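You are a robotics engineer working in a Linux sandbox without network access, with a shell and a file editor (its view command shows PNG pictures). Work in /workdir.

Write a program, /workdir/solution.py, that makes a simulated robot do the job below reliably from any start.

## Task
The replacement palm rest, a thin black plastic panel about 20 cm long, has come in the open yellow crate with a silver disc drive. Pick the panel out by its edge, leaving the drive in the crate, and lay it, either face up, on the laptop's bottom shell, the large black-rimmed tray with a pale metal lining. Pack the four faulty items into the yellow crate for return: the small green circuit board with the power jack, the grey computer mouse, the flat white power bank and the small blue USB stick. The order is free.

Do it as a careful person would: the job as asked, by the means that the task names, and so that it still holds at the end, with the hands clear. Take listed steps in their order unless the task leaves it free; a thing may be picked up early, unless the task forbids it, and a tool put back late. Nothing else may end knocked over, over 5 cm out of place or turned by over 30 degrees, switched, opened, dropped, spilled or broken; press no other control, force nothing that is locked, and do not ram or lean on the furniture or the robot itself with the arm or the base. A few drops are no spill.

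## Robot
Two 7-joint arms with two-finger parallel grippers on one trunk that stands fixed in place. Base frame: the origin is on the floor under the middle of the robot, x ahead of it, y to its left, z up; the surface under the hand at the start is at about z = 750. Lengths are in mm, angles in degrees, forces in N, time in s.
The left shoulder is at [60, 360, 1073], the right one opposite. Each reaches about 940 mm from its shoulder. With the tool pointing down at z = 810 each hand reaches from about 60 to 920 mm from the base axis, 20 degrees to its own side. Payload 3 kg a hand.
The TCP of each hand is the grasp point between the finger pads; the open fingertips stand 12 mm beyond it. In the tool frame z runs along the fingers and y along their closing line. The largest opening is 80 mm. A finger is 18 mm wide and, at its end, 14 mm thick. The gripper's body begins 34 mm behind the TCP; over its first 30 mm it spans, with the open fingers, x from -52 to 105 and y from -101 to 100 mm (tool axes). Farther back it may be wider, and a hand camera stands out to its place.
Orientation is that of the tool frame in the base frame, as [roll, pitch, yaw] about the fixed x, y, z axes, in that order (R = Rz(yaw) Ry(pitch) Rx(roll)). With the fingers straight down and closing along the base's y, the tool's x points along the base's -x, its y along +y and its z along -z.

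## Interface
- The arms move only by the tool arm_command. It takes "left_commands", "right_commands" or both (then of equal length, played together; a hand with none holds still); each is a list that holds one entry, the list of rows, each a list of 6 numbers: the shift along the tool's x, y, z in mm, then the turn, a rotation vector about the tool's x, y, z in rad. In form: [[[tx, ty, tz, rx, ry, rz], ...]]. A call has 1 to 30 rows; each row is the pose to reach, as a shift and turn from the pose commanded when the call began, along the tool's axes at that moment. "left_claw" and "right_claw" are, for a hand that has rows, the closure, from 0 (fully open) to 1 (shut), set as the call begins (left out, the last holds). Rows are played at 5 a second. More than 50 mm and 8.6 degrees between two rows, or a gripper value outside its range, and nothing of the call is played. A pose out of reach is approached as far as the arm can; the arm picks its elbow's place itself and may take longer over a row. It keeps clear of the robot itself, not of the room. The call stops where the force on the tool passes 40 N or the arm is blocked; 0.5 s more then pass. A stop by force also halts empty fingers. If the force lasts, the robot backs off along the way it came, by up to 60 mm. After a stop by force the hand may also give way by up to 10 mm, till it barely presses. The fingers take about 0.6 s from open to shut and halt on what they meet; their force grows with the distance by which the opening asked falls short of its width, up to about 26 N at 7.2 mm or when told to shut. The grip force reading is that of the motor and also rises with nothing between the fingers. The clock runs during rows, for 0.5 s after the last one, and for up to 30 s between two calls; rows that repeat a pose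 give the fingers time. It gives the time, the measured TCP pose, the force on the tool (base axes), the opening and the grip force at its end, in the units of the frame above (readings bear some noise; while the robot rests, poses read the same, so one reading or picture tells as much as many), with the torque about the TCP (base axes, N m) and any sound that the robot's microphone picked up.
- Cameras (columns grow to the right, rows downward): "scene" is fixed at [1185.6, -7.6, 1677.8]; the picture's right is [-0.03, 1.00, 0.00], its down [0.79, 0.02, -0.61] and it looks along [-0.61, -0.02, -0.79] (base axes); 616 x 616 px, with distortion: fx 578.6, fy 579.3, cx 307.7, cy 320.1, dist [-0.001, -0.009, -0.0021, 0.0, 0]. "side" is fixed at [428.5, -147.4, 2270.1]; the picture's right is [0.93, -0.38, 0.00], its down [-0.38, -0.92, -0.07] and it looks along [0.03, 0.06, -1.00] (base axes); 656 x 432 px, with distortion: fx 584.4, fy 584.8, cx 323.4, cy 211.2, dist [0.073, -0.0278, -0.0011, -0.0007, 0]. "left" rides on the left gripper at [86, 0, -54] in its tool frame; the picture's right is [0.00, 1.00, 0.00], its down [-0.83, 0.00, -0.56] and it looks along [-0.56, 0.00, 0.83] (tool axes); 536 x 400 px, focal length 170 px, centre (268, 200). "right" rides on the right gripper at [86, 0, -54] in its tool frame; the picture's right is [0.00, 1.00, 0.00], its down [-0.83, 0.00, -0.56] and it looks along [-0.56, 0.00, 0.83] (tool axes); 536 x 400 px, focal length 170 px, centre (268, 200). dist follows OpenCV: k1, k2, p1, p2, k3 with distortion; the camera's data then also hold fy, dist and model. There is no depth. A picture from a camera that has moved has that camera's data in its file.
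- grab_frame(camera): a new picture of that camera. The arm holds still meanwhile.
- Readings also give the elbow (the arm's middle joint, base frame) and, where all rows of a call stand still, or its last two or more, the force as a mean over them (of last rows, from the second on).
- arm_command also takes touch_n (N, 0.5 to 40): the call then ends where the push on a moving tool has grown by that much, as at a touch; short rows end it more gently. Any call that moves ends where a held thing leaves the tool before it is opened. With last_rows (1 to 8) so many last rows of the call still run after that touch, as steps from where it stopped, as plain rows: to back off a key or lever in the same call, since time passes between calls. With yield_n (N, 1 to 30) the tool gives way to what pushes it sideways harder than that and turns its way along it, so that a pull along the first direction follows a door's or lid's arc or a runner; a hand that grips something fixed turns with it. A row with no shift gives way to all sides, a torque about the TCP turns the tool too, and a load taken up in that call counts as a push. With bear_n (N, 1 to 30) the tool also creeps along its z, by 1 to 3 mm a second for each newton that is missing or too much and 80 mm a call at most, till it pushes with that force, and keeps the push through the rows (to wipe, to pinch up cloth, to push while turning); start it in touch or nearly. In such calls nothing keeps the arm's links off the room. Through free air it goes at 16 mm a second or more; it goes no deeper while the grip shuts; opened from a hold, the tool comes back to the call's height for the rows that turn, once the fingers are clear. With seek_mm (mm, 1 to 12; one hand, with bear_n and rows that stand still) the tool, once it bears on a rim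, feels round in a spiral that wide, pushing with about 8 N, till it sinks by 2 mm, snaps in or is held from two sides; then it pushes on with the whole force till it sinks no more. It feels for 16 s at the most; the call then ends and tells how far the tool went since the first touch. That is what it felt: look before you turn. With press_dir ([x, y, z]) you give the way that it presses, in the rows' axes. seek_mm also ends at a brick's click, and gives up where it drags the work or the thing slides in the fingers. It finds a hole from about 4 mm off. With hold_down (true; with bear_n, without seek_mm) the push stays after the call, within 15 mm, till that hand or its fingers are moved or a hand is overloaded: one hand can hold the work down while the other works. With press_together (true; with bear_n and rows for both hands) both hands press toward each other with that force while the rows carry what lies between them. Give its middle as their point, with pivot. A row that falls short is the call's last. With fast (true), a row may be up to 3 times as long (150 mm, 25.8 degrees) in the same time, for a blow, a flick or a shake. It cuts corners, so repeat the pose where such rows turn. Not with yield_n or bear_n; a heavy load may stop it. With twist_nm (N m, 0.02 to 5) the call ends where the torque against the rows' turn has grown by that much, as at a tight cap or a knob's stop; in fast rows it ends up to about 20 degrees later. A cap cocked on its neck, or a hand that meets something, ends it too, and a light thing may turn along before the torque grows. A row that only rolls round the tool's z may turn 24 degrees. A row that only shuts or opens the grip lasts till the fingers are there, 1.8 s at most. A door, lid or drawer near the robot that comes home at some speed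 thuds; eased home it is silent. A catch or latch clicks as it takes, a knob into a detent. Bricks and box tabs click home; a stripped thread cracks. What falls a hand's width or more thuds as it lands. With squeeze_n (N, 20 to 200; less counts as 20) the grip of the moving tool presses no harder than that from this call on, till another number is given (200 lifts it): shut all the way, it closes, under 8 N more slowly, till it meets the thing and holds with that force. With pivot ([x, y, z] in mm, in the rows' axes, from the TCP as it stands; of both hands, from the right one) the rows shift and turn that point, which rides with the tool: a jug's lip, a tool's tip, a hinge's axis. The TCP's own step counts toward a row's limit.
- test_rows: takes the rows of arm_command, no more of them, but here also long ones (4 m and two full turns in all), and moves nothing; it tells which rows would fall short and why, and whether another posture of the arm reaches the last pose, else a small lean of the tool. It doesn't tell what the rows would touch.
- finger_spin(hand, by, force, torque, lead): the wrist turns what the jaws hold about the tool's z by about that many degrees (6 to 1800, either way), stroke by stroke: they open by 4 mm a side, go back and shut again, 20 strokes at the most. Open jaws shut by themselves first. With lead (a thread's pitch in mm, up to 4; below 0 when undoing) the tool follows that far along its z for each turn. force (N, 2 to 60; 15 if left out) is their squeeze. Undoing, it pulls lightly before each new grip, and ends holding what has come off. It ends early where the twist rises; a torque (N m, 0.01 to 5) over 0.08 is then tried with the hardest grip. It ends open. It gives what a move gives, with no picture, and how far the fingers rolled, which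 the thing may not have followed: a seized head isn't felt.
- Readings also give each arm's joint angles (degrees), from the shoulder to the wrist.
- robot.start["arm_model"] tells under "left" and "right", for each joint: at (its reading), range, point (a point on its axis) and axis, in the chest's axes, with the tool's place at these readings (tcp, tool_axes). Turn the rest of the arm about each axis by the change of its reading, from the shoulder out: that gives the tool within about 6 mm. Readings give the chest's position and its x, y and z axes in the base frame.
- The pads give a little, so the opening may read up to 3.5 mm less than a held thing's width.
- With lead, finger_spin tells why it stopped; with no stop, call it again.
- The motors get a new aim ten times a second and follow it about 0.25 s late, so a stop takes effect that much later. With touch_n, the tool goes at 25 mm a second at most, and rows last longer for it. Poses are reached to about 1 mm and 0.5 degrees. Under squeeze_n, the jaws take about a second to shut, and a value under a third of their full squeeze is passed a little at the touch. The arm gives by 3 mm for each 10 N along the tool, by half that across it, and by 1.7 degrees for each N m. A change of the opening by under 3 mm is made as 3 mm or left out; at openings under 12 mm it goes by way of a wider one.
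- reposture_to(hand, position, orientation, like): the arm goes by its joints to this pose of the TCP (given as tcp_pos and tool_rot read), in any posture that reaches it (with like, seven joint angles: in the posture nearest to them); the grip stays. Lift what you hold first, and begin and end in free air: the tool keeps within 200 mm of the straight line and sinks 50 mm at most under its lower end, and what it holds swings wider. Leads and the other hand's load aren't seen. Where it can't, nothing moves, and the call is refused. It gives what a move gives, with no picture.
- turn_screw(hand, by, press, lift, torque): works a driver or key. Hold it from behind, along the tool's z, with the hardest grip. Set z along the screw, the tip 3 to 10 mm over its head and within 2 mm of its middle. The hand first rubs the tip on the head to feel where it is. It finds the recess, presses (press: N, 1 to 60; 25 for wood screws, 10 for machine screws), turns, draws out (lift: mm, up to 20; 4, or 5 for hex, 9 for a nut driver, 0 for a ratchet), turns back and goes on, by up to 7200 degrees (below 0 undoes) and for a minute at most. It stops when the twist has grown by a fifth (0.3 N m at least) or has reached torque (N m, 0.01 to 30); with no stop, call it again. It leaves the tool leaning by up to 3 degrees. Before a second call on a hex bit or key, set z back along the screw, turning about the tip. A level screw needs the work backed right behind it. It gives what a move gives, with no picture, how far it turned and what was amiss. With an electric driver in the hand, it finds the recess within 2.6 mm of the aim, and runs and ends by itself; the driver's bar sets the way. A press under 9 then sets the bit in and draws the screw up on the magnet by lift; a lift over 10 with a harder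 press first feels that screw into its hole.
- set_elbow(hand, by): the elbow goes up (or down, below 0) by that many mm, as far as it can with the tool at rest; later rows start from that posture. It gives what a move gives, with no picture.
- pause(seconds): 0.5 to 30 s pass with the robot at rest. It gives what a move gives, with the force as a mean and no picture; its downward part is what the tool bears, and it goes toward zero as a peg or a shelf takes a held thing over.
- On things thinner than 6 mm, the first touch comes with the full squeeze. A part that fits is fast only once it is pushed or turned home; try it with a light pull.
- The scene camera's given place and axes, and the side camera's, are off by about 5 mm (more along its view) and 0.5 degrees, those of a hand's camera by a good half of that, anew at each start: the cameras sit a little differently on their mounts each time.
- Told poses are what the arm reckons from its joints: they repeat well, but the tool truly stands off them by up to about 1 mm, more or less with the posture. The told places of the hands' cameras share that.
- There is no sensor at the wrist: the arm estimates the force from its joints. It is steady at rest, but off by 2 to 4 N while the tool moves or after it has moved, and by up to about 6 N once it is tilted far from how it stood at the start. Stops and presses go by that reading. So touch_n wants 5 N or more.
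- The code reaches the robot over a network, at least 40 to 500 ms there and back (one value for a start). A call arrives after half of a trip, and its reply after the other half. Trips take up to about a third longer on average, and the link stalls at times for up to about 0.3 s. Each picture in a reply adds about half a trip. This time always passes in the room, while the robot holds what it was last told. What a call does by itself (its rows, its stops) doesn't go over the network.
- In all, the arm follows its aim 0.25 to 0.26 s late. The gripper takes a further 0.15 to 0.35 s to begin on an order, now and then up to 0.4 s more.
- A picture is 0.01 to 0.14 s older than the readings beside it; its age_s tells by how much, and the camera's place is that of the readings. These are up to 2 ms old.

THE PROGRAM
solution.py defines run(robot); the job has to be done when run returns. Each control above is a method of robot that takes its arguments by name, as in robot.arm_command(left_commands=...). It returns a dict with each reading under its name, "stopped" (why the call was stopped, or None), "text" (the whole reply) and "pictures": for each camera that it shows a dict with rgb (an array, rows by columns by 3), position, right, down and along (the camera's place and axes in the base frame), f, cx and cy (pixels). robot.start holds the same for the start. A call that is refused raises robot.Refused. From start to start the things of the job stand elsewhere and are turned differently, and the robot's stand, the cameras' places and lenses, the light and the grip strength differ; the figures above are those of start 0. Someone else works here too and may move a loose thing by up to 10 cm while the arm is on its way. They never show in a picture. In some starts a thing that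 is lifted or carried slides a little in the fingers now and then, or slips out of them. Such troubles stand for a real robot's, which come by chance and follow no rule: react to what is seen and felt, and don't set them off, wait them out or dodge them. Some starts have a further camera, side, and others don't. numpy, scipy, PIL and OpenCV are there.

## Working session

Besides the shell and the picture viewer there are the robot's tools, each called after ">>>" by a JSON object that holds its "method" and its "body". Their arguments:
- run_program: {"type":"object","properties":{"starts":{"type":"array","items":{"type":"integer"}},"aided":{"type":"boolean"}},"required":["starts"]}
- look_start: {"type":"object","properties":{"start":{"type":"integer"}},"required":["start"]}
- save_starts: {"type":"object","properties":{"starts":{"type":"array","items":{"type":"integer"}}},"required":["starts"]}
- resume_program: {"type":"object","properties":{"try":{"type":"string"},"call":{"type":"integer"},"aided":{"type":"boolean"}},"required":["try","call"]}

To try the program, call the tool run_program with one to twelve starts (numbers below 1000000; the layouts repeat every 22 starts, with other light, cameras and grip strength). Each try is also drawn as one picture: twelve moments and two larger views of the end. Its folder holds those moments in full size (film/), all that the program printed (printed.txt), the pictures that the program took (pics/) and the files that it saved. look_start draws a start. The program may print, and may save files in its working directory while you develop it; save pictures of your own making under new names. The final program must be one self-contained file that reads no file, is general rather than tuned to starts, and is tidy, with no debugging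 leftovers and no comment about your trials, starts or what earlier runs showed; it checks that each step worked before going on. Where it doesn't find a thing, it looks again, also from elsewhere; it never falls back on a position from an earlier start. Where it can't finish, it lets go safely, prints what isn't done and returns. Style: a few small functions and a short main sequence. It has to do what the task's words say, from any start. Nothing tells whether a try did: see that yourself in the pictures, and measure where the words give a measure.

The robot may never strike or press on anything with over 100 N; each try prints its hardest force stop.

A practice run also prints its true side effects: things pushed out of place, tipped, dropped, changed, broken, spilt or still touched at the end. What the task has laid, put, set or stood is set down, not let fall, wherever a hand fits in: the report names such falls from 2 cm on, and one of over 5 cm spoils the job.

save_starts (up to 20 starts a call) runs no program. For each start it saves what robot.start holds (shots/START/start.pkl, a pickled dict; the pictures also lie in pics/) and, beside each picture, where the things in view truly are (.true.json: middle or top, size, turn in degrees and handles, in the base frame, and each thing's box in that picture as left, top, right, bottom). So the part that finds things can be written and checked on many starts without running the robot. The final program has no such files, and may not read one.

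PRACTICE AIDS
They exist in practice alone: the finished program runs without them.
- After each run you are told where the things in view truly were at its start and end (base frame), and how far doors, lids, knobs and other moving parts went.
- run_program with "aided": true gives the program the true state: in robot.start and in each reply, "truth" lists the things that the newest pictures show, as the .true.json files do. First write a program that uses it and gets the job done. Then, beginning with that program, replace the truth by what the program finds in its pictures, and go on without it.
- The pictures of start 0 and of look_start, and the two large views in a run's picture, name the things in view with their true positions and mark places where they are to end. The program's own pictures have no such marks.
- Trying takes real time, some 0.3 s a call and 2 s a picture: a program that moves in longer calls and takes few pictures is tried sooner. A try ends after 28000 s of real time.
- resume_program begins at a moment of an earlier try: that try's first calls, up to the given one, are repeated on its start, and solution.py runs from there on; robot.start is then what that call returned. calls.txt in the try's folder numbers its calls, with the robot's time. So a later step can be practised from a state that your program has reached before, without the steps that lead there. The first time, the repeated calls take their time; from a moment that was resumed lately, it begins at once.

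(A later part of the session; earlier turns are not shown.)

View /workdir/runs/020_start18/film.png

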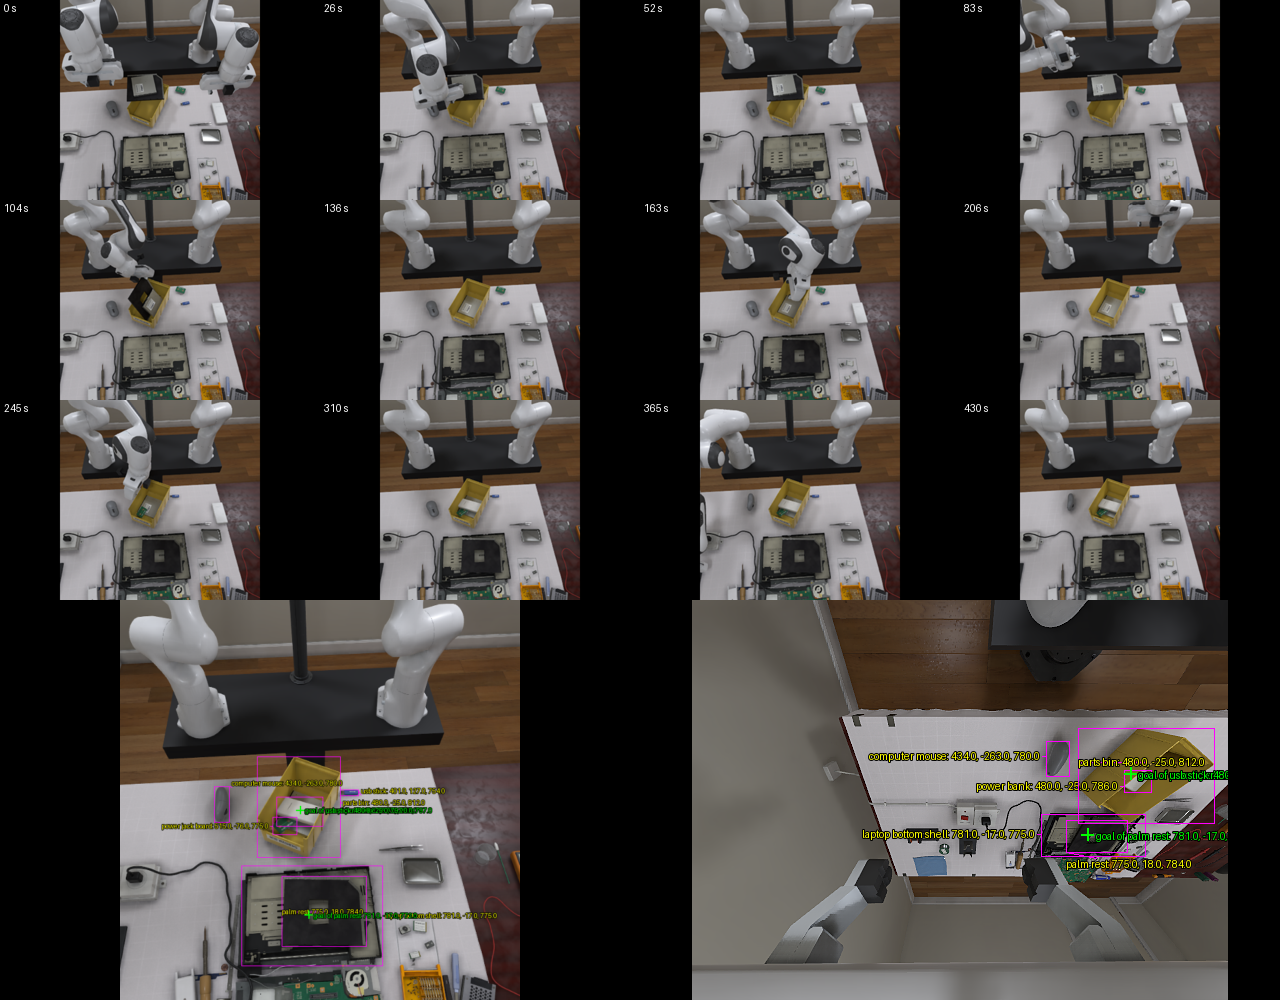

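```bash
cd /workdir; cat mk; wc -l src/*.py; cat src/a_geom.py src/b_view.py src/c_find.py
```

```text
#!/bin/bash
cd /workdir; cat "$@" > solution.py
  112 src/a_geom.py
   60 src/b_view.py
  172 src/c_find.py
   97 src/d_flat.py
  243 src/e_arm.py
  191 src/f_panel.py
  112 src/g_pack.py
  191 src/h_main.py
 1178 total
"""Lay the palm rest on the laptop shell and pack the four faulty items into the crate.

Lengths are in mm and angles in degrees, in the robot's base frame unless stated otherwise.
A pose is a 4 x 4 matrix; the geometry works on single poses and on arrays of them alike.
"""
import contextlib
import functools
import itertools
from dataclasses import dataclass, field, replace

import cv2
import numpy as np
from numpy.linalg import inv, norm
from scipy import ndimage
from scipy.spatial.transform import Rotation

X, Y, Z = np.eye(3)
TABLE = 750.0


class Setback(Exception):
    """A step did not work."""


# ---------------------------------------------------------------- geometry

def unit(v):
    return v / norm(v, axis=-1, keepdims=True)


def grid(*axes):
    return np.stack(np.meshgrid(*axes, indexing='ij'), -1).astype(float)


def combinations(*axes):
    """All combinations of the given values, as one array for each of them."""
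    return grid(*axes).reshape(-1, len(axes)).T


def turn(axis, angle):
    vectors = np.radians(angle)[..., None] * axis
    return Rotation.from_rotvec(vectors.reshape(-1, 3)).as_matrix().reshape(*vectors.shape, 3)


def pose(position=(0, 0, 0), axes=np.eye(3)):
    T = np.zeros((*np.broadcast_shapes(np.shape(position)[:-1], np.shape(axes)[:-2]), 4, 4))
    T[..., :3, :3], T[..., :3, 3], T[..., 3, 3] = axes, position, 1
    return T


def shift(x=0, y=0, z=0):
    return pose(np.stack(np.broadcast_arrays(x, y, z), -1))


def spin(axis, angle):
    return pose(axes=turn(axis, angle))


def raised(T, height):
    """The pose moved straight up to that height, unless it is there already."""
    return shift(z=np.maximum(height - T[..., 2, 3], 0)) @ T


def apply(T, points):
    points = np.asarray(points, float)
    return points @ T[..., :3, :3].swapaxes(-1, -2) + (T[:3, 3] if T.ndim == 2 else T[..., None, :3, 3])


def nudge(step):
    """The pose of a shift and a rotation vector, six numbers in mm and degrees."""
    return pose(step[..., :3], turn(step[..., 3:], 1))


def offset(A, B):
    """The shift and rotation vector that lead from A to B, in A's axes."""
    D = inv(A) @ B
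    turns = Rotation.from_matrix(D[..., :3, :3].reshape(-1, 3, 3)).as_rotvec(degrees=True)
    return np.concatenate([D[..., :3, 3], turns.reshape(D.shape[:-2] + (3,))], -1)


def blend(A, B, count):
    """That many even steps from A to B, along a new axis."""
    return A[..., None, :, :] @ nudge(offset(A, B)[..., None, :] * np.arange(1, count + 1)[:, None] / count)


def path_through(keys, step, angle):
    """The poses on the way through the key poses, at most step mm and angle degrees apart."""
    legs = [keys[0][None]]
    for A, B in zip(keys, keys[1:]):
        legs.append(blend(A, B, int(max(norm(offset(A, B).reshape(2, 3), axis=1) / [step, angle])) + 1))
    return np.concatenate(legs)


def block(low, high, frame=np.eye(4)):
    """A solid between two corners in a frame: the pose of its middle, and its half sizes."""
    return frame @ pose(np.add(low, high) / 2), abs(np.subtract(high, low)) / 2


def clearance(poses, parts, solids):
    """For each pose of a body made of blocks along its axes, its least gap to the solids (by separating axes)."""
    middles, halves = np.array([T[:3, 3] for T, _ in parts]), np.array([half for _, half in parts])
    back, least = inv(poses), np.full(poses.shape[:-2], 50.0)
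    for T, half in solids:
        beyond = abs(apply(inv(T), poses[..., :3, 3])) - half
        near = norm(beyond.clip(0), axis=-1) < norm(abs(middles) + halves, axis=1).max() + least
        local = back[near] @ T
        sides = local[:, :3, :3].swapaxes(1, 2)
        crossed = np.cross(np.eye(3)[:, None], sides[:, None]).reshape(-1, 9, 3)
        axes = unit(np.concatenate([0 * sides + np.eye(3), sides, crossed], 1) + 1e-9)
        gaps = abs(axes @ (local[:, :3, 3:] - middles.T)) - abs(axes) @ halves.T - abs(axes @ local[:, :3, :3]) @ half[:, None]
        least[near] = np.minimum(least[near], gaps.max(1).min(1))
    return least

# ---------------------------------------------------------------- pictures

def edge_of(profile):
    """Where a row of brightness values falls most steeply, to a fraction of a pixel."""
    fall = -np.diff(ndimage.gaussian_filter1d(profile, 0.7))
    i = np.argmax(fall[1:-1]) + 1
    return i + 0.5 + 0.5 * (fall[i - 1] - fall[i + 1]) / min(fall[i - 1] - 2 * fall[i] + fall[i + 1], -1e-6)


def camera_mount(pictures):
    """How a hand's camera sits off its told place, from where it shows the open fingers' black pads."""
    grey = np.max([picture['rgb'] for picture in pictures], 0).mean(2)
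    inner, top = [], []
    for half in (grey[:, 267::-1], grey[:, 268:]):
        column = 45 + int(edge_of(half[255:266, 45:85].mean(0)))
        top.append(228 + edge_of(half[228:266, column + 8:column + 18].mean(1)))
        inner.append(45.5 + edge_of(half[round(top[-1]) + 11:round(top[-1]) + 17, 45:85].mean(0)))
    forward = 106 * (1 - 64.2 / np.mean(inner))
    mount = np.array([(inner[0] - inner[1]) * (106 - forward) / 340,
                      28.5 - (np.mean(top) - 199.5) * (97 - forward) / 170, forward, 0, 0, (top[0] - top[1]) / 3])
    return mount if np.all(abs(mount) < [10, 10, 18, 1, 1, 1.2]) else np.zeros(6)


class View:
    """A picture from a hand camera, with its place and its colours relative to the white bench mat."""

    def __init__(self, picture, mount):
        self.focal, self.centre = picture['f'], np.array([picture['cx'], picture['cy']]) - 0.5
        axes = np.column_stack([picture[k] for k in ('right', 'down', 'along')])
        self.pose = pose(picture['position'], axes) @ nudge(mount)
        self.eye = self.pose[:3, 3]
        rgb = np.asarray(picture['rgb'], np.float32)
        self.clear = np.ones(rgb.shape[:2], np.float32)
        self.clear[314:] = self.clear[238:, 140:212] = self.clear[238:, 324:396] = 0
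        self.clear[270:, 70:212] = self.clear[270:, 324:466] = 0
        flat = (grid(*map(np.arange, rgb.shape[:2]))[..., ::-1] - self.centre) / self.focal
        self.rays = np.dstack([flat, np.ones(rgb.shape[:2])]) @ self.pose[:3, :3].T
        self.ground = self.eye + self.rays * (TABLE - self.eye[2]) / np.minimum(self.rays[..., 2:], -1e-3)
        on_bench = (abs(self.ground[..., 0] - 650) < 450) & (abs(self.ground[..., 1]) < 600) & (self.clear > 0)
        pale = rgb[on_bench & (rgb.min(2) > 0.7 * rgb.max(2))]
        low, high = np.percentile(pale.sum(1), [60, 92])
        self.rgb = rgb / pale[(pale.sum(1) >= low) & (pale.sum(1) <= high)].mean(0)
        self.hue, self.sat, self.light = cv2.split(cv2.cvtColor(cv2.GaussianBlur(self.rgb, None, 0.6), cv2.COLOR_RGB2HSV))
        self.yellow = (abs(self.hue - 45) < 9) & (self.sat > 0.4) & (self.light > 0.15)
        self.dark = (self.light < 0.42) & (self.sat * self.light < 0.08)
        self.grey = (self.light < 0.85) & (self.sat < 0.2) | self.dark
        rimmed = ndimage.binary_fill_holes(cv2.morphologyEx(self.dark.astype(np.uint8), cv2.MORPH_CLOSE, np.ones((13, 13))))
        self.framed = rimmed & (self.sat < 0.2) | self.dark

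    def project(self, points):
        local = (points - self.eye) @ self.pose[:3, :3]
        return self.centre + self.focal * local[..., :2] / np.maximum(local[..., 2:], 1e-3)

    def sample(self, image, points):
        pixels = np.clip(self.project(points), -9, 9999).astype(np.float32)
        rows = pixels.reshape(len(pixels), -1, 2)
        values = cv2.remap(np.asarray(image, np.float32), rows, None, cv2.INTER_LINEAR)
        return values.reshape(pixels.shape[:-1] + image.shape[2:])


# ---------------------------------------------------------------- finding the crate and the panel

# Crate axes: x across, y toward the back wall, origin under its middle on the bench.
CRATE_X, CRATE_Y, CRATE_RIM, CRATE_FRONT, CRATE_FLOOR = 75.0, 117.5, 125.0, 66.0, 4.0
CRATE_CORNERS = np.vstack([grid([-71.5, 71.5], [-115, 115], [0]).reshape(-1, 3),
                           grid([-73.5, 73.5], [-116.3, 116.3], [CRATE_RIM]).reshape(-1, 3)])
# Panel axes: origin in the middle of the plain face; the other face has lips along -x and +y.
PANEL_X, PANEL_Y, PANEL_THICK, PANEL_LIP = 88.5, 101.3, 9.0, 13.0
PANEL_OUTLINE = np.array([[PANEL_X, -PANEL_Y], [PANEL_X, PANEL_Y], [-46, PANEL_Y], [-PANEL_X, 70], [-PANEL_X, -PANEL_Y]])
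PANEL_CORNERS = np.vstack([np.c_[PANEL_OUTLINE, [0] * 5], np.c_[PANEL_OUTLINE, [PANEL_THICK] + [PANEL_LIP] * 4]])
PANEL_LIP_EDGES = np.array([[[85, 94.5, 12], [-45, 94.5, 12]], [[-77.5, 30, 12], [-77.5, -100, 12]]])


def border(start, end, outward, count, width=0):
    """Points along an edge, each with the way out of the body and the width of a strip of other colour inside it."""
    return np.c_[np.linspace(start, end, count), np.tile([*unit(np.array(outward, float)), width], (count, 1))]


def crate_depth(crate, view):
    """For each pixel, the depth at which its ray first meets a wall of the crate."""
    start, rays = apply(inv(crate), view.eye), view.rays @ crate[:3, :3]
    depth = np.full(rays.shape[:2], 1e4)
    for axis, place, top in ((0, -CRATE_X, CRATE_RIM), (0, CRATE_X, CRATE_RIM), (1, CRATE_Y, CRATE_RIM), (1, -CRATE_Y, CRATE_FRONT)):
        far = (place - start[axis]) / (rays[..., axis] + 1e-9)
        hit = start + far[..., None] * rays
        meets = (far > 0) & (abs(hit[..., 1 - axis]) < (CRATE_Y, CRATE_X)[axis]) & (abs(hit[..., 2] - top / 2) < top / 2)
        depth = np.where(meets, np.minimum(far, depth), depth)
    return depth


def border_scores(views, layers, borders, places, turns, reach):
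    """For many poses, how well a body's colour lies just inside its borders and the background just outside."""
    axes = turns.as_matrix().transpose(0, 2, 1)
    inner, outer = (places[:, None] + (borders[:, :3] + borders[:, 3:6] * step) @ axes for step in (-reach - borders[:, 6:], reach))
    scores = 0
    for view, layer in zip(views, layers):
        body, _, gap, depth = view.sample(layer, inner).transpose(2, 0, 1)
        seen = (inner - view.eye) @ view.pose[:3, 2] < depth
        scores = scores + (seen * (body * view.sample(layer[..., 1], outer) - gap)).mean(1) / len(views)
    lowest = (places[:, 2:] + axes[..., 2] @ borders[:, :3].T).min(1)
    return scores - 0.01 * np.maximum(TABLE - 2 - lowest, 0)


def likely_poses(views, layers, borders, places, turns, spread, tribes=6, start=1.0):
    """Breed the best of many guessed poses, in several tribes; gives each tribe's best, the very best first."""
    random, layers = np.random.default_rng(0), [np.float32(layer) for layer in layers]
    for scale in np.geomspace(start, 0.12, int(12 * start)):
        scores = border_scores(views, layers, borders, places, turns, 2 + 22 * scale).reshape(tribes, -1)
        best = np.argsort(-scores)[:, :int(5 + 20 * scale)] + np.arange(tribes)[:, None] * scores.shape[1]
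        found = [pose(places[i], turns[i].as_matrix()) for i in best[np.argsort(-scores.max(1)), 0]]
        parents = best[:, np.arange(250) % best.shape[1]].ravel()
        steps = random.normal(size=(tribes, 250, 6)) * spread * scale
        steps[:, :best.shape[1]] = 0
        steps = steps.reshape(-1, 6)
        places, turns = places[parents] + steps[:, :3], Rotation.from_rotvec(steps[:, 3:], degrees=True) * turns[parents]
    return found


def silhouette(view, corners):
    """The edges that bound a convex body in a view, as pairs of corners."""
    hull = cv2.convexHull(view.project(corners).astype(np.float32), returnPoints=False)[:, 0]
    return np.c_[hull, np.roll(hull, -1)]


def edge_steps(view, image, ends, reach):
    """Along straight edges: points, their normals in the picture, and how far off and how strongly the image changes."""
    share = (np.arange(14)[:, None] + 0.5) / 14
    points = (ends[:, :1] * (1 - share) + ends[:, 1:] * share).reshape(-1, 3)
    side = np.repeat(view.project(ends[:, 1]) - view.project(ends[:, 0]), 14, 0)
    normals = unit(side @ [[0, -1], [1, 0]] + 1e-9)
    steps = np.arange(-reach - 1, reach + 1.1, 0.25)
    probes = (view.project(points)[:, None] + steps[:, None] * normals[:, None]).astype(np.float32)
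    values = cv2.remap(image, probes, None, cv2.INTER_LINEAR)
    change = norm(values[:, 8:, 1:] - values[:, :-8, 1:], axis=2)
    peak = np.maximum(change - 0.7 * change.max(1, keepdims=True), 0) + 1e-9
    strength = np.clip(change.max(1) / 0.2 - 0.3, 0, 1) * (values[..., 0].min(1) > 0.9)
    return points, normals, peak @ steps[4:-4] / peak.sum(1), strength * np.minimum(norm(side, axis=1) / 70, 1)


def fit_edges(views, images, depths, edges, T, free):
    """Move a body until its edges lie on those in the images; gives the pose and how much edge then fits per view."""
    moves = np.eye(6)[free]
    for reach in (4, 3, 2, 2, 1.5, 1.5):
        slopes, gaps, weights, nudged = [], [], [], [T @ nudge(move) @ inv(T) for move in moves]
        for view, image, depth in zip(views, images, depths):
            points, normals, gap, strength = edge_steps(view, image, apply(T, edges(view, T)), reach)
            shifts = view.project(np.array([apply(N, points) for N in nudged])) - view.project(points)
            slopes.append((shifts * normals).sum(2).T)
            gaps.append(gap)
            weights.append(strength * ((points - view.eye) @ view.pose[:3, 2] < view.sample(depth, points)))
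        slope, gap, weight = map(np.concatenate, (slopes, gaps, weights))
        weight = weight / (1 + (gap / reach) ** 2) ** 2
        T = T @ nudge(np.linalg.solve(slope.T * weight @ slope + 0.05 * np.eye(len(free)), slope.T * weight @ gap) @ moves)
    return T, weight.sum() / len(views)


def crate_edges(view, T):
    ends = CRATE_CORNERS[silhouette(view, apply(T, CRATE_CORNERS))]
    in_front = np.all(ends[..., 1] < 0, 1)
    ends[in_front & np.all(ends[..., 2] > 0, 1)] *= [0.8, 1, CRATE_FRONT / CRATE_RIM]
    return ends[~in_front | np.any(ends[..., 2] > 0, 1)]


def panel_edges(view, T):
    ends = PANEL_CORNERS[silhouette(view, apply(T, PANEL_CORNERS))]
    facing = unit(apply(inv(T), view.eye))[2] > 0.4
    return np.vstack([ends, PANEL_LIP_EDGES]) if facing else ends


def fit_crate(views, guess):
    images = [np.dstack([view.clear, 1.5 * np.clip((view.rgb[..., 1] - view.rgb[..., 2]) / view.light.clip(0.1), 0, 0.6)]) for view in views]
    depths = [1e4 * cv2.erode(np.float32(~view.framed), np.ones((5, 5))) for view in views]
    return fit_edges(views, images, depths, crate_edges, guess, [0, 1, 5])


def find_crate(views):
    """The pose and support of the open box whose outline parts yellow from the background in all views."""
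    borders = [border([-50, 116, 125], [50, 116, 125], Y + Z, 6), border([-50, 115, 0], [50, 115, 0], Y - Z, 4),
               border([-50, -115, 66], [50, -115, 66], Z - Y, 6)]
    for s in (-1, 1):
        borders += [border([73 * s, -95, 125], [73 * s, 95, 125], s * X + Z, 9), border([72 * s, -95, 0], [72 * s, 95, 0], s * X - Z, 5),
                    border([72 * s, 115, 25], [72 * s, 115, 100], s * X + Y, 3), border([72 * s, -115, 20], [72 * s, -115, 55], s * X - Y, 2)]
    layers = [np.dstack([view.yellow, ~(view.yellow | view.dark), 0.3 * ~(view.yellow | view.framed), 1e4 * view.clear]) * view.clear[..., None] for view in views]
    random = np.random.default_rng(0)
    places = random.uniform([200, -400, TABLE], [750, 400, TABLE], (9000, 3))
    turns = Rotation.from_euler('z', random.uniform(0, 360, 9000), degrees=True)
    guesses = likely_poses(views, layers, np.vstack(borders), places, turns, [14, 14, 0, 0, 0, 10])
    return max((fit_crate(views, guess @ spin(Z, half)) for guess in guesses[:3] for half in (0, 180)), key=lambda fit: fit[1])


def resting_poses(crate, count):
    """Random poses of the panel: lying on the crate's rim, or standing on an edge and leaning on a wall."""
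    random = np.random.default_rng(0)
    flat = random.random(count) < 0.15
    tilt, quarter = np.where(flat, 0, random.uniform(35, 90, count)), random.integers(4, size=count)
    yaw = np.where(flat, random.uniform(0, 360, count), 90 * random.integers(4, size=count) + random.normal(0, 12, count))
    turns = Rotation.from_euler('ZXZ', np.c_[yaw, tilt, 90 * quarter], degrees=True)
    turns = turns * Rotation.from_euler('x', 180 * random.integers(2, size=count), degrees=True)
    height = np.where(flat, CRATE_RIM + 2, np.where(quarter % 2, PANEL_X, PANEL_Y) * np.sin(np.radians(tilt)) + 4)
    places = np.c_[random.uniform(-140, 140, count), random.uniform(-160, 160, count), height]
    return apply(crate, places), Rotation.from_matrix(crate[:3, :3]) * turns


def find_panel(views, crate):
    """The pose and support of the thin plate whose outline parts black from the background in all views."""
    borders = np.vstack([border([88, -82, 5], [88, 82, 5], X, 9), border([-70, -101, 5], [70, -101, 5], -Y, 8),
                         border([-40, 101, 5], [70, 101, 5], Y, 7, 7), border([-88, -82, 5], [-88, 60, 5], -X, 8, 10),
                         border([-75, 80, 5], [-58, 92, 5], Y - X, 2, 8)])
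    depths = [np.float32(crate_depth(crate, view)) for view in views]
    layers = [np.dstack([0.4 * view.framed + 0.6 * view.dark, ~view.framed, 0.5 * ~(view.framed | view.grey), depth]) * view.clear[..., None]
              for view, depth in zip(views, depths)]
    guesses = likely_poses(views, layers, borders, *resting_poses(crate, 18000), [8, 8, 6, 5, 5, 7])
    images = [np.dstack([view.clear, np.sqrt(view.rgb)]) for view in views]

    def merit(fit):
        lowest = apply(fit[0], PANEL_CORNERS)[:, 2].min() - TABLE
        return fit[1] - 0.7 * np.clip(min(abs(lowest - 2), abs(lowest - CRATE_RIM)) - 5, 0, 15)

    fits = [fit_edges(views, images, depths, panel_edges, guess, range(6)) for guess in guesses]
    for _ in range(2):
        best = max(fits, key=merit)[0]
        twins = np.array([best @ pose(5 * Z) @ spin(Z, yaw) @ spin(X, flip) @ pose(-5 * Z) for yaw in (0, 90, 180, 270) for flip in (0, 180)])
        bred = likely_poses(views, layers, borders, twins[:, :3, 3], Rotation.from_matrix(twins[:, :3, :3]), [6, 6, 6, 3, 3, 3], 8, 0.5)
        fits += [fit_edges(views, images, depths, panel_edges, guess, range(6)) for guess in [*twins, *bred]]
    panel, support = max(fits, key=merit)
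    middle = apply(panel, 4.5 * Z)
    if abs(panel[2, 2]) > 0.996 and abs(middle[2] - TABLE - CRATE_RIM - 4.5) < 7:
        level = Rotation.align_vectors([np.sign(panel[2, 2]) * Z], [panel[:3, 2]])[0].as_matrix() @ panel[:3, :3]
        panel = pose([*middle[:2], TABLE + CRATE_RIM + 4.5], level) @ pose(-4.5 * Z)
    return panel, support
```

```bash
cd /workdir; cat src/d_flat.py src/e_arm.py
```

```text
# ---------------------------------------------------------------- finding flat things

@dataclass(frozen=True)
class Shape:
    """A thing as seen from above: a rounded rectangle (x along its length) at some level, and its colour."""
    name: str
    length: float
    width: float
    height: float
    radius: float
    level: float
    sure: float
    colour: object
    plug: float = 0

    def solid(self, place):
        reach = self.length / 2 + self.plug
        return block([-reach, -self.width / 2, 0], [reach, self.width / 2, self.height], place)


STICK = Shape('USB stick', 46, 18, 9, 3, 8, 0.47, lambda v: (abs(v.hue - 222) < 20) & (v.sat > 0.18), plug=12)
BOARD = Shape('circuit board', 60, 40, 15, 2, 11, 0.35, lambda v: (abs(v.hue - 145) < 35) & (v.sat > 0.18))
BANK = Shape('power bank', 140, 68, 16, 9, 12, 0.7, lambda v: (v.sat < 0.07) * np.clip(v.light * 4 - 2.2, 0, 1))
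MOUSE = Shape('mouse', 110, 60, 38, 28, 16, 0.33, lambda v: (abs(v.hue - 205) < 40) & (abs(v.sat - 0.08) < 0.06) & (abs(v.light - 0.6) < 0.3))
SHELL = Shape('shell', 335, 235, 35, 4, 33, 0.4, lambda v: (v.sat < 0.25) & (v.light < 0.9) & (v.dark | (abs(v.hue - 65) < 30) & (v.sat > 0.05)))
DRIVE = Shape('drive', 128, 126, 13, 1, 13, 0.3, lambda v: ~v.dark & ~v.yellow)
PALM_REST = Shape('panel', 202, 177, 9, 6, 9, 0.4, lambda v: (v.light < 0.7) & (v.sat * v.light < 0.08) & (ndimage.gaussian_filter(v.rgb @ [0, 1, -1], 1) < 0.015))
ITEMS = (STICK, BOARD, BANK, MOUSE)


def plane_maps(views, shape, cells):
    """On a plane's cells: edge directions (as doubled angles, so that their sign drops out) and the shape's colour."""
    sums, weight, size = 0, 1e-3, norm(cells[1, 0] - cells[0, 0])
    for view in views:
        rgb = cv2.GaussianBlur(view.sample(np.sqrt(view.rgb), cells), None, max(1.5 / size, 0.6))
        down, across = np.gradient(rgb, size, axis=(0, 1))
        doubled = np.dstack([(down ** 2 - across ** 2).sum(2), 2 * (down * across).sum(2)])
        power = (down ** 2 + across ** 2).sum(2)
        clear = cv2.erode(view.sample(view.clear, cells), np.ones((5, 5)))
        rays = cells - view.eye
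        trust = clear * (abs(unit(rays) @ unit(np.cross(cells[1, 0] - cells[0, 0], cells[0, 1] - cells[0, 0]))) * 400 / norm(rays, axis=2)) ** 3
        faint = 0.002 if shape is BANK else 0.012
        sums = sums + trust[..., None] * np.dstack([doubled / (power + faint ** 2)[..., None], view.sample(shape.colour(view), cells)])
        weight = weight + trust
    return np.float32(sums / weight[..., None])


def templates(shape, angle, size):
    """The shape, turned by angle, on cells of the given size: its outline's doubled normals, and its area."""
    half = int(np.hypot(shape.length, shape.width) / 2 / size) + 3
    local = size * grid(*[np.arange(-half, half + 1)] * 2) @ turn(Z, angle)[:2, :2]
    beyond = abs(local) - [shape.length / 2 - shape.radius, shape.width / 2 - shape.radius]
    distance = norm(beyond.clip(0), axis=2) + beyond.max(2).clip(None, 0) - shape.radius
    down, across = np.gradient(distance, size)
    line, area = np.exp(-0.5 * (distance / max(0.6 * size, 1.2)) ** 2), distance < -2
    return np.float32(np.dstack([down ** 2 - across ** 2, 2 * down * across]) * (line / line.sum())[..., None]), np.float32(area / area.sum())


def match_shape(views, shape, plane, span, size, angles, allowed=None):
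    """The best place for the shape within span of a plane's origin; gives its pose on the plane and a score up to 1."""
    margin = int(np.hypot(shape.length, shape.width) / 2 / size) + 3
    axes = [size * np.arange(-int(half / size) - margin, int(half / size) + margin + 1) for half in span]
    cells = grid(*axes, [0])[:, :, 0]
    maps = plane_maps(views, shape, apply(plane, cells + shape.level * Z))
    cells, best = cells[margin:-margin, margin:-margin], (None, -1)
    mask = 1 if allowed is None else allowed(apply(plane, cells))
    for angle in angles:
        line, area = templates(shape, angle, size)
        edge = cv2.matchTemplate(np.ascontiguousarray(maps[..., :2]), line, cv2.TM_CCORR)
        score = mask * edge.clip(0) * cv2.matchTemplate(np.ascontiguousarray(maps[..., 2]), area, cv2.TM_CCORR).clip(0, 0.8) / 0.8
        if score.max() > best[1]:
            best = plane @ pose(cells[np.unravel_index(score.argmax(), score.shape)], turn(Z, angle)), score.max()
    return best


def find_shape(views, shape, plane, span, allowed=None, angles=range(0, 180, 5)):
    rough, _ = match_shape(views, shape, plane, span, 2.0 if shape.length < 100 else 3.0, angles, allowed)
    return match_shape(views, shape, rough, (8, 8), 1.0, np.arange(-5, 5.1, 1))



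def find_flat_panel(views, shape, plane, span, allowed):
    """The best place near a plane's origin, on the bench or on the shell, for a black frame with a window; and its score."""
    best, around = (None, -1), 3 * grid(*[np.arange(-50, 51)] * 2)
    cells = grid(*[np.arange(-half - 150, half + 151, 3) for half in span], [0])[:, :, 0]
    for floor in (plane, shift(z=29) @ plane):
        black = np.ascontiguousarray(plane_maps(views, shape, apply(floor, cells + shape.level * Z))[..., 2])
        places = cells[50:-50, 50:-50]
        for angle in range(0, 180, 3):
            local = abs(around @ turn(Z, angle)[:2, :2])
            window, hole, plate, edge, margin = (np.all(local < half, 2) for half in ([21, 28], [27, 35], [96, 83], [102, 89], [114, 101]))
            within, frame, outside = (cv2.matchTemplate(black, np.float32(part / part.sum()), cv2.TM_CCORR) for part in (window, plate & ~hole, margin & ~edge))
            score = allowed(apply(floor, places)) * frame ** 3 * (1 - 0.5 * within) * (1 - 0.5 * outside)
            if score.max() > best[1]:
                best = floor @ pose(places[np.unravel_index(score.argmax(), score.shape)], turn(Z, angle)), score.max()
    return best

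# ---------------------------------------------------------------- the arms

DOWN = spin(Y, 180)  # fingers down, closing along y, the camera toward -x
BENCH = block([-400, -1500, 600], [1500, 1500, TABLE])
LINK = [block([-55] * 3, [55] * 3)]
HOVER, HIGH, WRIST_REACH = 980, 1120, 685


def hand(opening):
    """The gripper, its camera and the wrist as blocks in the tool's frame."""
    parts = [block([-22, -102, -60], [22, 102, -34]), block([-31, -102, -100], [31, 102, -50]), block([-45, -45, -290], [45, 45, -105]),
             block([-52, -20, -87], [0, 20, -45]), block([75, -20, -100], [110, 20, -50]),
             block([0, -15, -105], [52, 15, -83]), block([52, -15, -105], [75, 15, -75])]
    for side in (-1, 1):
        parts += [block([-9, side * opening / 2, -8], [9, side * (opening / 2 + 15), 12]),
                  block([-10, side * (opening / 2 + 4), -34], [10, side * (opening / 2 + 27), -8])]
    return parts


class Chain:
    """The kinematics of one arm."""

    def __init__(self, start, name):
        model, chest = start['arm_model'][name], pose(start['chest position'], np.transpose(start['chest axes']))
        self.zero, (self.low, self.high) = np.array(model['at']), np.transpose(model['range'])
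        self.points, self.axes = apply(chest, model['point']), unit(model['axis'] @ chest[:3, :3].T)
        self.tool = chest @ pose(model['tcp'], np.transpose(model['tool_axes']))
        side = np.sign(self.points[0, 1])
        self.robot = [block([-220, -30, 700], [-160, 40, 2000]), block([-20, -side * 290, 700], [130, -side * 430, 1000]),
                      block([-40, -side * 250, 1000], [160, -side * 470, 1450]), block([160, -side * 450, 1220], [450, -side * 700, 1600])]
        self.pedestal = block([-20, side * 280, 700], [140, side * 440, 1150])

    def forward(self, joints):
        """The tool's pose, and a point on each joint's axis and that axis."""
        links = pose(self.points) @ spin(self.axes, joints - self.zero) @ pose(-self.points)
        for j in range(1, 7):
            links[..., j, :, :] = links[..., j - 1, :, :] @ links[..., j, :, :]
        points, axes = ((links[..., :3, :3] @ vectors[..., None])[..., 0] for vectors in (self.points, self.axes))
        return links[..., 6, :, :] @ self.tool, points + links[..., :3, 3], axes

    def lift(self, joints, rise):
        """The shift that takes the hand up by that much, and as far toward the shoulder as the arm's reach then demands."""
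        points, rise = self.forward(joints)[1], np.maximum(rise, 0)
        arm = points[4] - points[1]
        beyond = (norm(arm[:2]) - np.sqrt(WRIST_REACH ** 2 - (arm[2] + rise) ** 2)).clip(0)
        return pose(np.multiply.outer(rise, Z) - np.multiply.outer(beyond, unit(arm * [1, 1, 0])))

    def step(self, joints, target, pull=0):
        """The least change of the joints toward a pose, with a pull away from their limits where the pose leaves it free."""
        tool, points, axes = self.forward(joints)
        turns = np.cross(tool[..., :3, :3], target[..., :3, :3], axis=-2).sum(-1) / 2
        error = np.degrees(np.concatenate([(target - tool)[..., :3, 3] / 300, turns], -1))[..., None]
        slopes = np.concatenate([np.cross(axes, tool[..., None, :3, 3] - points) / 300, axes], -1)
        jacobian = slopes.swapaxes(-1, -2)
        drift = -pull * ((2 * joints - self.high - self.low) / (self.high - self.low))[..., None] ** 3
        change = drift + slopes @ np.linalg.solve(jacobian @ slopes + 1e-3 * np.eye(6), error - jacobian @ drift)
        return np.clip(joints + change[..., 0].clip(-30, 30), self.low, self.high)

    def postures(self, targets):
        """For each pose, several attempts at joint angles that reach it."""
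        joints = self.zero + np.random.default_rng(0).uniform(-1, 1, (12, 7)) * [50, 30, 50, 15, 130, 60, 150]
        joints = joints.clip(self.low, self.high)
        for target in np.moveaxis(blend(self.forward(joints)[0], targets[:, None], 14), 2, 0):
            joints = self.step(joints + 0 * target[..., 0, :1], target, 8)
        return self.step(self.step(joints, targets[:, None]), targets[:, None])

    def strain(self, joints, paths, solids):
        """How awkward it is to follow each path from its joint angles, infinite if it can't be done; and the last angles."""
        track = []
        for target in paths.swapaxes(0, 1):
            joints = self.step(self.step(joints, target), target)
            track.append(joints)
        track = np.stack(track, 1)
        tools, points, _ = self.forward(track)
        margin = np.minimum(track - self.low - [0, 0, 0, 15, 0, 42, 0], self.high - track).min((1, 2))
        able = (margin > 8) & (abs(tools - paths)[..., :3, :].max((1, 2, 3)) < 1)
        elbow, wrist = points[able, ::2, 3], points[able, ::2, 4]
        links = pose(np.stack([wrist, 0.75 * wrist + 0.25 * elbow, 0.5 * (wrist + elbow), elbow], -2))
        room = np.full(len(paths), -1.0)
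        room[able] = np.minimum.reduce([clearance(links, LINK, solids + self.robot).min((1, 2)),
                                        clearance(links[:, :, 0], LINK, [self.pedestal]).min(1),
                                        clearance(tools[able, ::2], hand(80), self.robot + [self.pedestal]).min(1)])
        travel = abs(np.diff(track, axis=1)).max(2)
        cost = 0.5 * (28 - margin).clip(0) + 0.3 * (50 - room) + 0.02 * travel.sum(1) + (travel - 14).clip(0).sum(1)
        cost += 0.03 * (1250 - points[:, :, 3, 2].min(1)).clip(0) + 0.2 * (abs(track[..., 2]).max(1) - 60).clip(0)
        return np.where(room > 10, cost, np.inf), joints


class Arm:
    """One arm of the robot, with its gripper and its camera."""

    def __init__(self, robot, name):
        self.robot, self.name, self.state = robot, name, robot.start
        self.chain, self.side, self.mount = Chain(robot.start, name), 1 if name == 'left' else -1, np.zeros(6)
        self.other, self.source, self.claw, self.doubt = None, None, 80, 0

    def reading(self, key):
        return np.array(self.state[f'{self.name}_{key}'])

    @property
    def pose(self):
        return pose(self.reading('tcp_pos'), Rotation.from_euler('xyz', self.reading('tool_rot'), degrees=True).as_matrix())

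    @property
    def width(self):
        return float(self.reading('gripper_width'))

    def command(self, poses, claw=None, **options):
        if claw is not None:
            self.claw, options[f'{self.name}_claw'] = claw, 1 - claw / 80
        rows = offset(self.pose, poses) * np.repeat([1, np.radians(1)], 3)
        self.state = self.robot.arm_command(**{f'{self.name}_commands': [rows.tolist()]}, **options)

    def follow(self, keys, step=35, angle=7, **options):
        """Move through the poses; it is a setback to be stopped or to fall short."""
        path = path_through([self.pose, *keys], step, angle)[1:]
        for poses in np.array_split(path, 1 + len(path) // 25):
            self.command(poses, **options)
            if self.state['stopped']:
                raise Setback(f"the {self.name} arm was stopped: {self.state['stopped']}")
            if np.any(abs(offset(self.pose, poses[-1])) > [8, 8, 8, 4, 4, 4]):
                raise Setback(f'the {self.name} arm fell short')

    def feel(self, keys):
        """Move gently through the poses; tells whether the hand touched something, twice in one place."""
        path, stops = path_through([self.pose, *keys], 8, 3), []
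        while len(stops) < 2 or len(stops) < 6 and norm(offset(*stops[-2:])) > 2.5:
            try:
                self.follow(path[min(norm(offset(path, self.pose), axis=1).argmin() + 1, len(path) - 1):], 12, 5, touch_n=6)
                return False
            except Setback:
                if 'as was asked' not in (self.state['stopped'] or ''):
                    raise
                stops.append(self.pose)
        return True

    def grip(self, opening):
        """Open or shut the fingers to that width; gives the width that they come to."""
        self.command(np.array([self.pose] * 6), claw=opening)
        return self.width

    def rise(self, height):
        if self.pose[2, 3] < height - 3:
            self.follow([raised(self.pose, height)])

    def lifted(self, height):
        return self.chain.lift(self.reading('joint angles'), height - self.pose[2, 3]) @ self.pose

    def ratings(self, paths, solids):
        """For each path: the cost of the arm's best way to it and along it, and the posture to take, if it needs a new one."""
        count, joints = len(paths), self.reading('joint angles')
        top = self.lifted(paths[:, 0, 2, 3])
        ways = np.concatenate([blend(self.pose, top, 8), blend(top, paths[:, 0], 24)], 1)
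        detour, arrivals = self.chain.strain(np.tile(joints, (count, 1)), ways, [])
        postures = np.concatenate([arrivals[:, None], self.chain.postures(paths[:, 0])], 1)
        cost = np.c_[0.3 * detour, 8 + 0.03 * abs(postures[:, 1:] - joints).max(2)]
        able = np.isfinite(cost) & (abs(self.chain.forward(postures)[0] - paths[:, :1]).max((2, 3)) < 1)
        cost[~able] = np.inf
        cost[able] += self.chain.strain(postures[able], paths[np.nonzero(able)[0]], solids)[0]
        return [(row.min(), options[row.argmin()] if row.argmin() else None) for row, options in zip(cost, postures)]

    def travel(self, target, posture):
        """Go high over the bench to a pose: straight, or by way of a new posture."""
        high = target if posture is None else self.chain.lift(posture, max(70, HIGH - target[2, 3])) @ target
        if high[2, 3] > self.pose[2, 3] + 3:
            self.follow([self.lifted(high[2, 3])])
        if posture is not None:
            angles = Rotation.from_matrix(high[:3, :3]).as_euler('xyz', degrees=True)
            try:
                self.state = self.robot.reposture_to(hand=self.name, position=high[:3, 3].tolist(), orientation=angles.tolist(), like=posture.tolist())
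            except self.robot.Refused as refusal:
                raise Setback(f'the {self.name} arm has no way: {refusal}')
        self.follow([target])

    def park(self):
        rest = shift(330, self.side * 570, 1240) @ DOWN
        if norm(offset(self.pose, rest)) > 10:
            self.travel(rest, self.ratings(rest[None, None], [])[0][1])

    def let_go(self):
        """Set down whatever the hand holds, where it came from or else straight below, and draw the hand clear."""
        if self.claw == 0 and self.grip(0) > 4:
            if self.source is not None:
                self.rise(HOVER)
                approach([self], [path_through([raised(self.source, HOVER), self.source], 30, 8)], [0], [BENCH])
            self.feel([shift(z=TABLE + 15 - self.pose[2, 3]) @ self.pose if self.source is None else self.source])
        if self.pose[2, 3] < HOVER - 20 or self.claw == 0 and self.width > 4:
            self.grip(min(max(self.claw, self.width + 16), 80))
            self.follow([self.pose @ shift(z=-30)], 10)
            self.rise(HOVER)
        if self.claw < 80:
            self.grip(80)

    def picture(self):
        return self.robot.grab_frame(camera=self.name)['pictures'][self.name]

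    def view(self):
        return View(self.picture(), self.mount)


def evened(paths):
    """Paths of different lengths as one array, each held at its end."""
    length = max(map(len, paths))
    return np.array([path[np.arange(length).clip(0, len(path) - 1)] for path in paths])


def best_ways(arms, paths, costs, solids):
    """The paths that one of the arms can follow, as (cost, number of the path, arm, posture), the best first."""
    ways, order = [], [n for n in np.argsort(costs) if np.isfinite(costs[n])]
    while order and not (ways and min(way[0] for way in ways) < costs[order[0]] + 8):
        batch, order = order[:24], order[24:]
        for arm in arms:
            ratings = arm.ratings(evened([paths[n] for n in batch]), solids)
            ways += [(costs[n] + cost, n, arm, posture) for n, (cost, posture) in zip(batch, ratings) if np.isfinite(cost)]
    return sorted(ways, key=lambda way: way[0])


def approach(arms, paths, costs, solids):
    """Bring an arm to the beginning of the best path that it can follow; gives the arm and the number of the path."""
    costs = costs + arms[0].doubt * np.random.default_rng(arms[0].doubt).random(len(costs))
    for _, n, arm, _ in best_ways(arms, paths, costs, solids)[:6]:
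        arm.other.park()
        with contextlib.suppress(Setback):
            arm.travel(paths[n][0], arm.ratings(paths[n][None], solids)[0][1])
            if np.isfinite(arm.chain.strain(arm.reading('joint angles')[None], paths[n][None], solids)[0][0]):
                return arm, n
        if arm.state['stopped']:
            raise Setback(f"the {arm.name} arm was stopped: {arm.state['stopped']}")
    raise Setback('no arm can get there')


def viewpoints(target, distance, elevation, azimuth):
    """Tool poses whose camera looks at the target from that distance, that far down and in that direction."""
    aim = pose(target) @ spin(Z, azimuth) @ spin(Y, np.asarray(elevation) - 56.0) @ DOWN
    return aim @ pose(-distance * np.array([-0.56, 0, 0.83]) - [86, 0, -54])


def aim(arm, target, distance, elevation, azimuth):
    """Point the arm's camera at the target, as nearly in the given way as the arm can."""
    more, aside = combinations([0, -10, 8, -20, -28], [0, -20, 20, -45, 45])
    poses = raised(viewpoints(target, distance, elevation + more, azimuth + aside), 990)
    approach([arm], poses[:, None], 0.6 * abs(more) + 0.4 * abs(aside), [BENCH])
```

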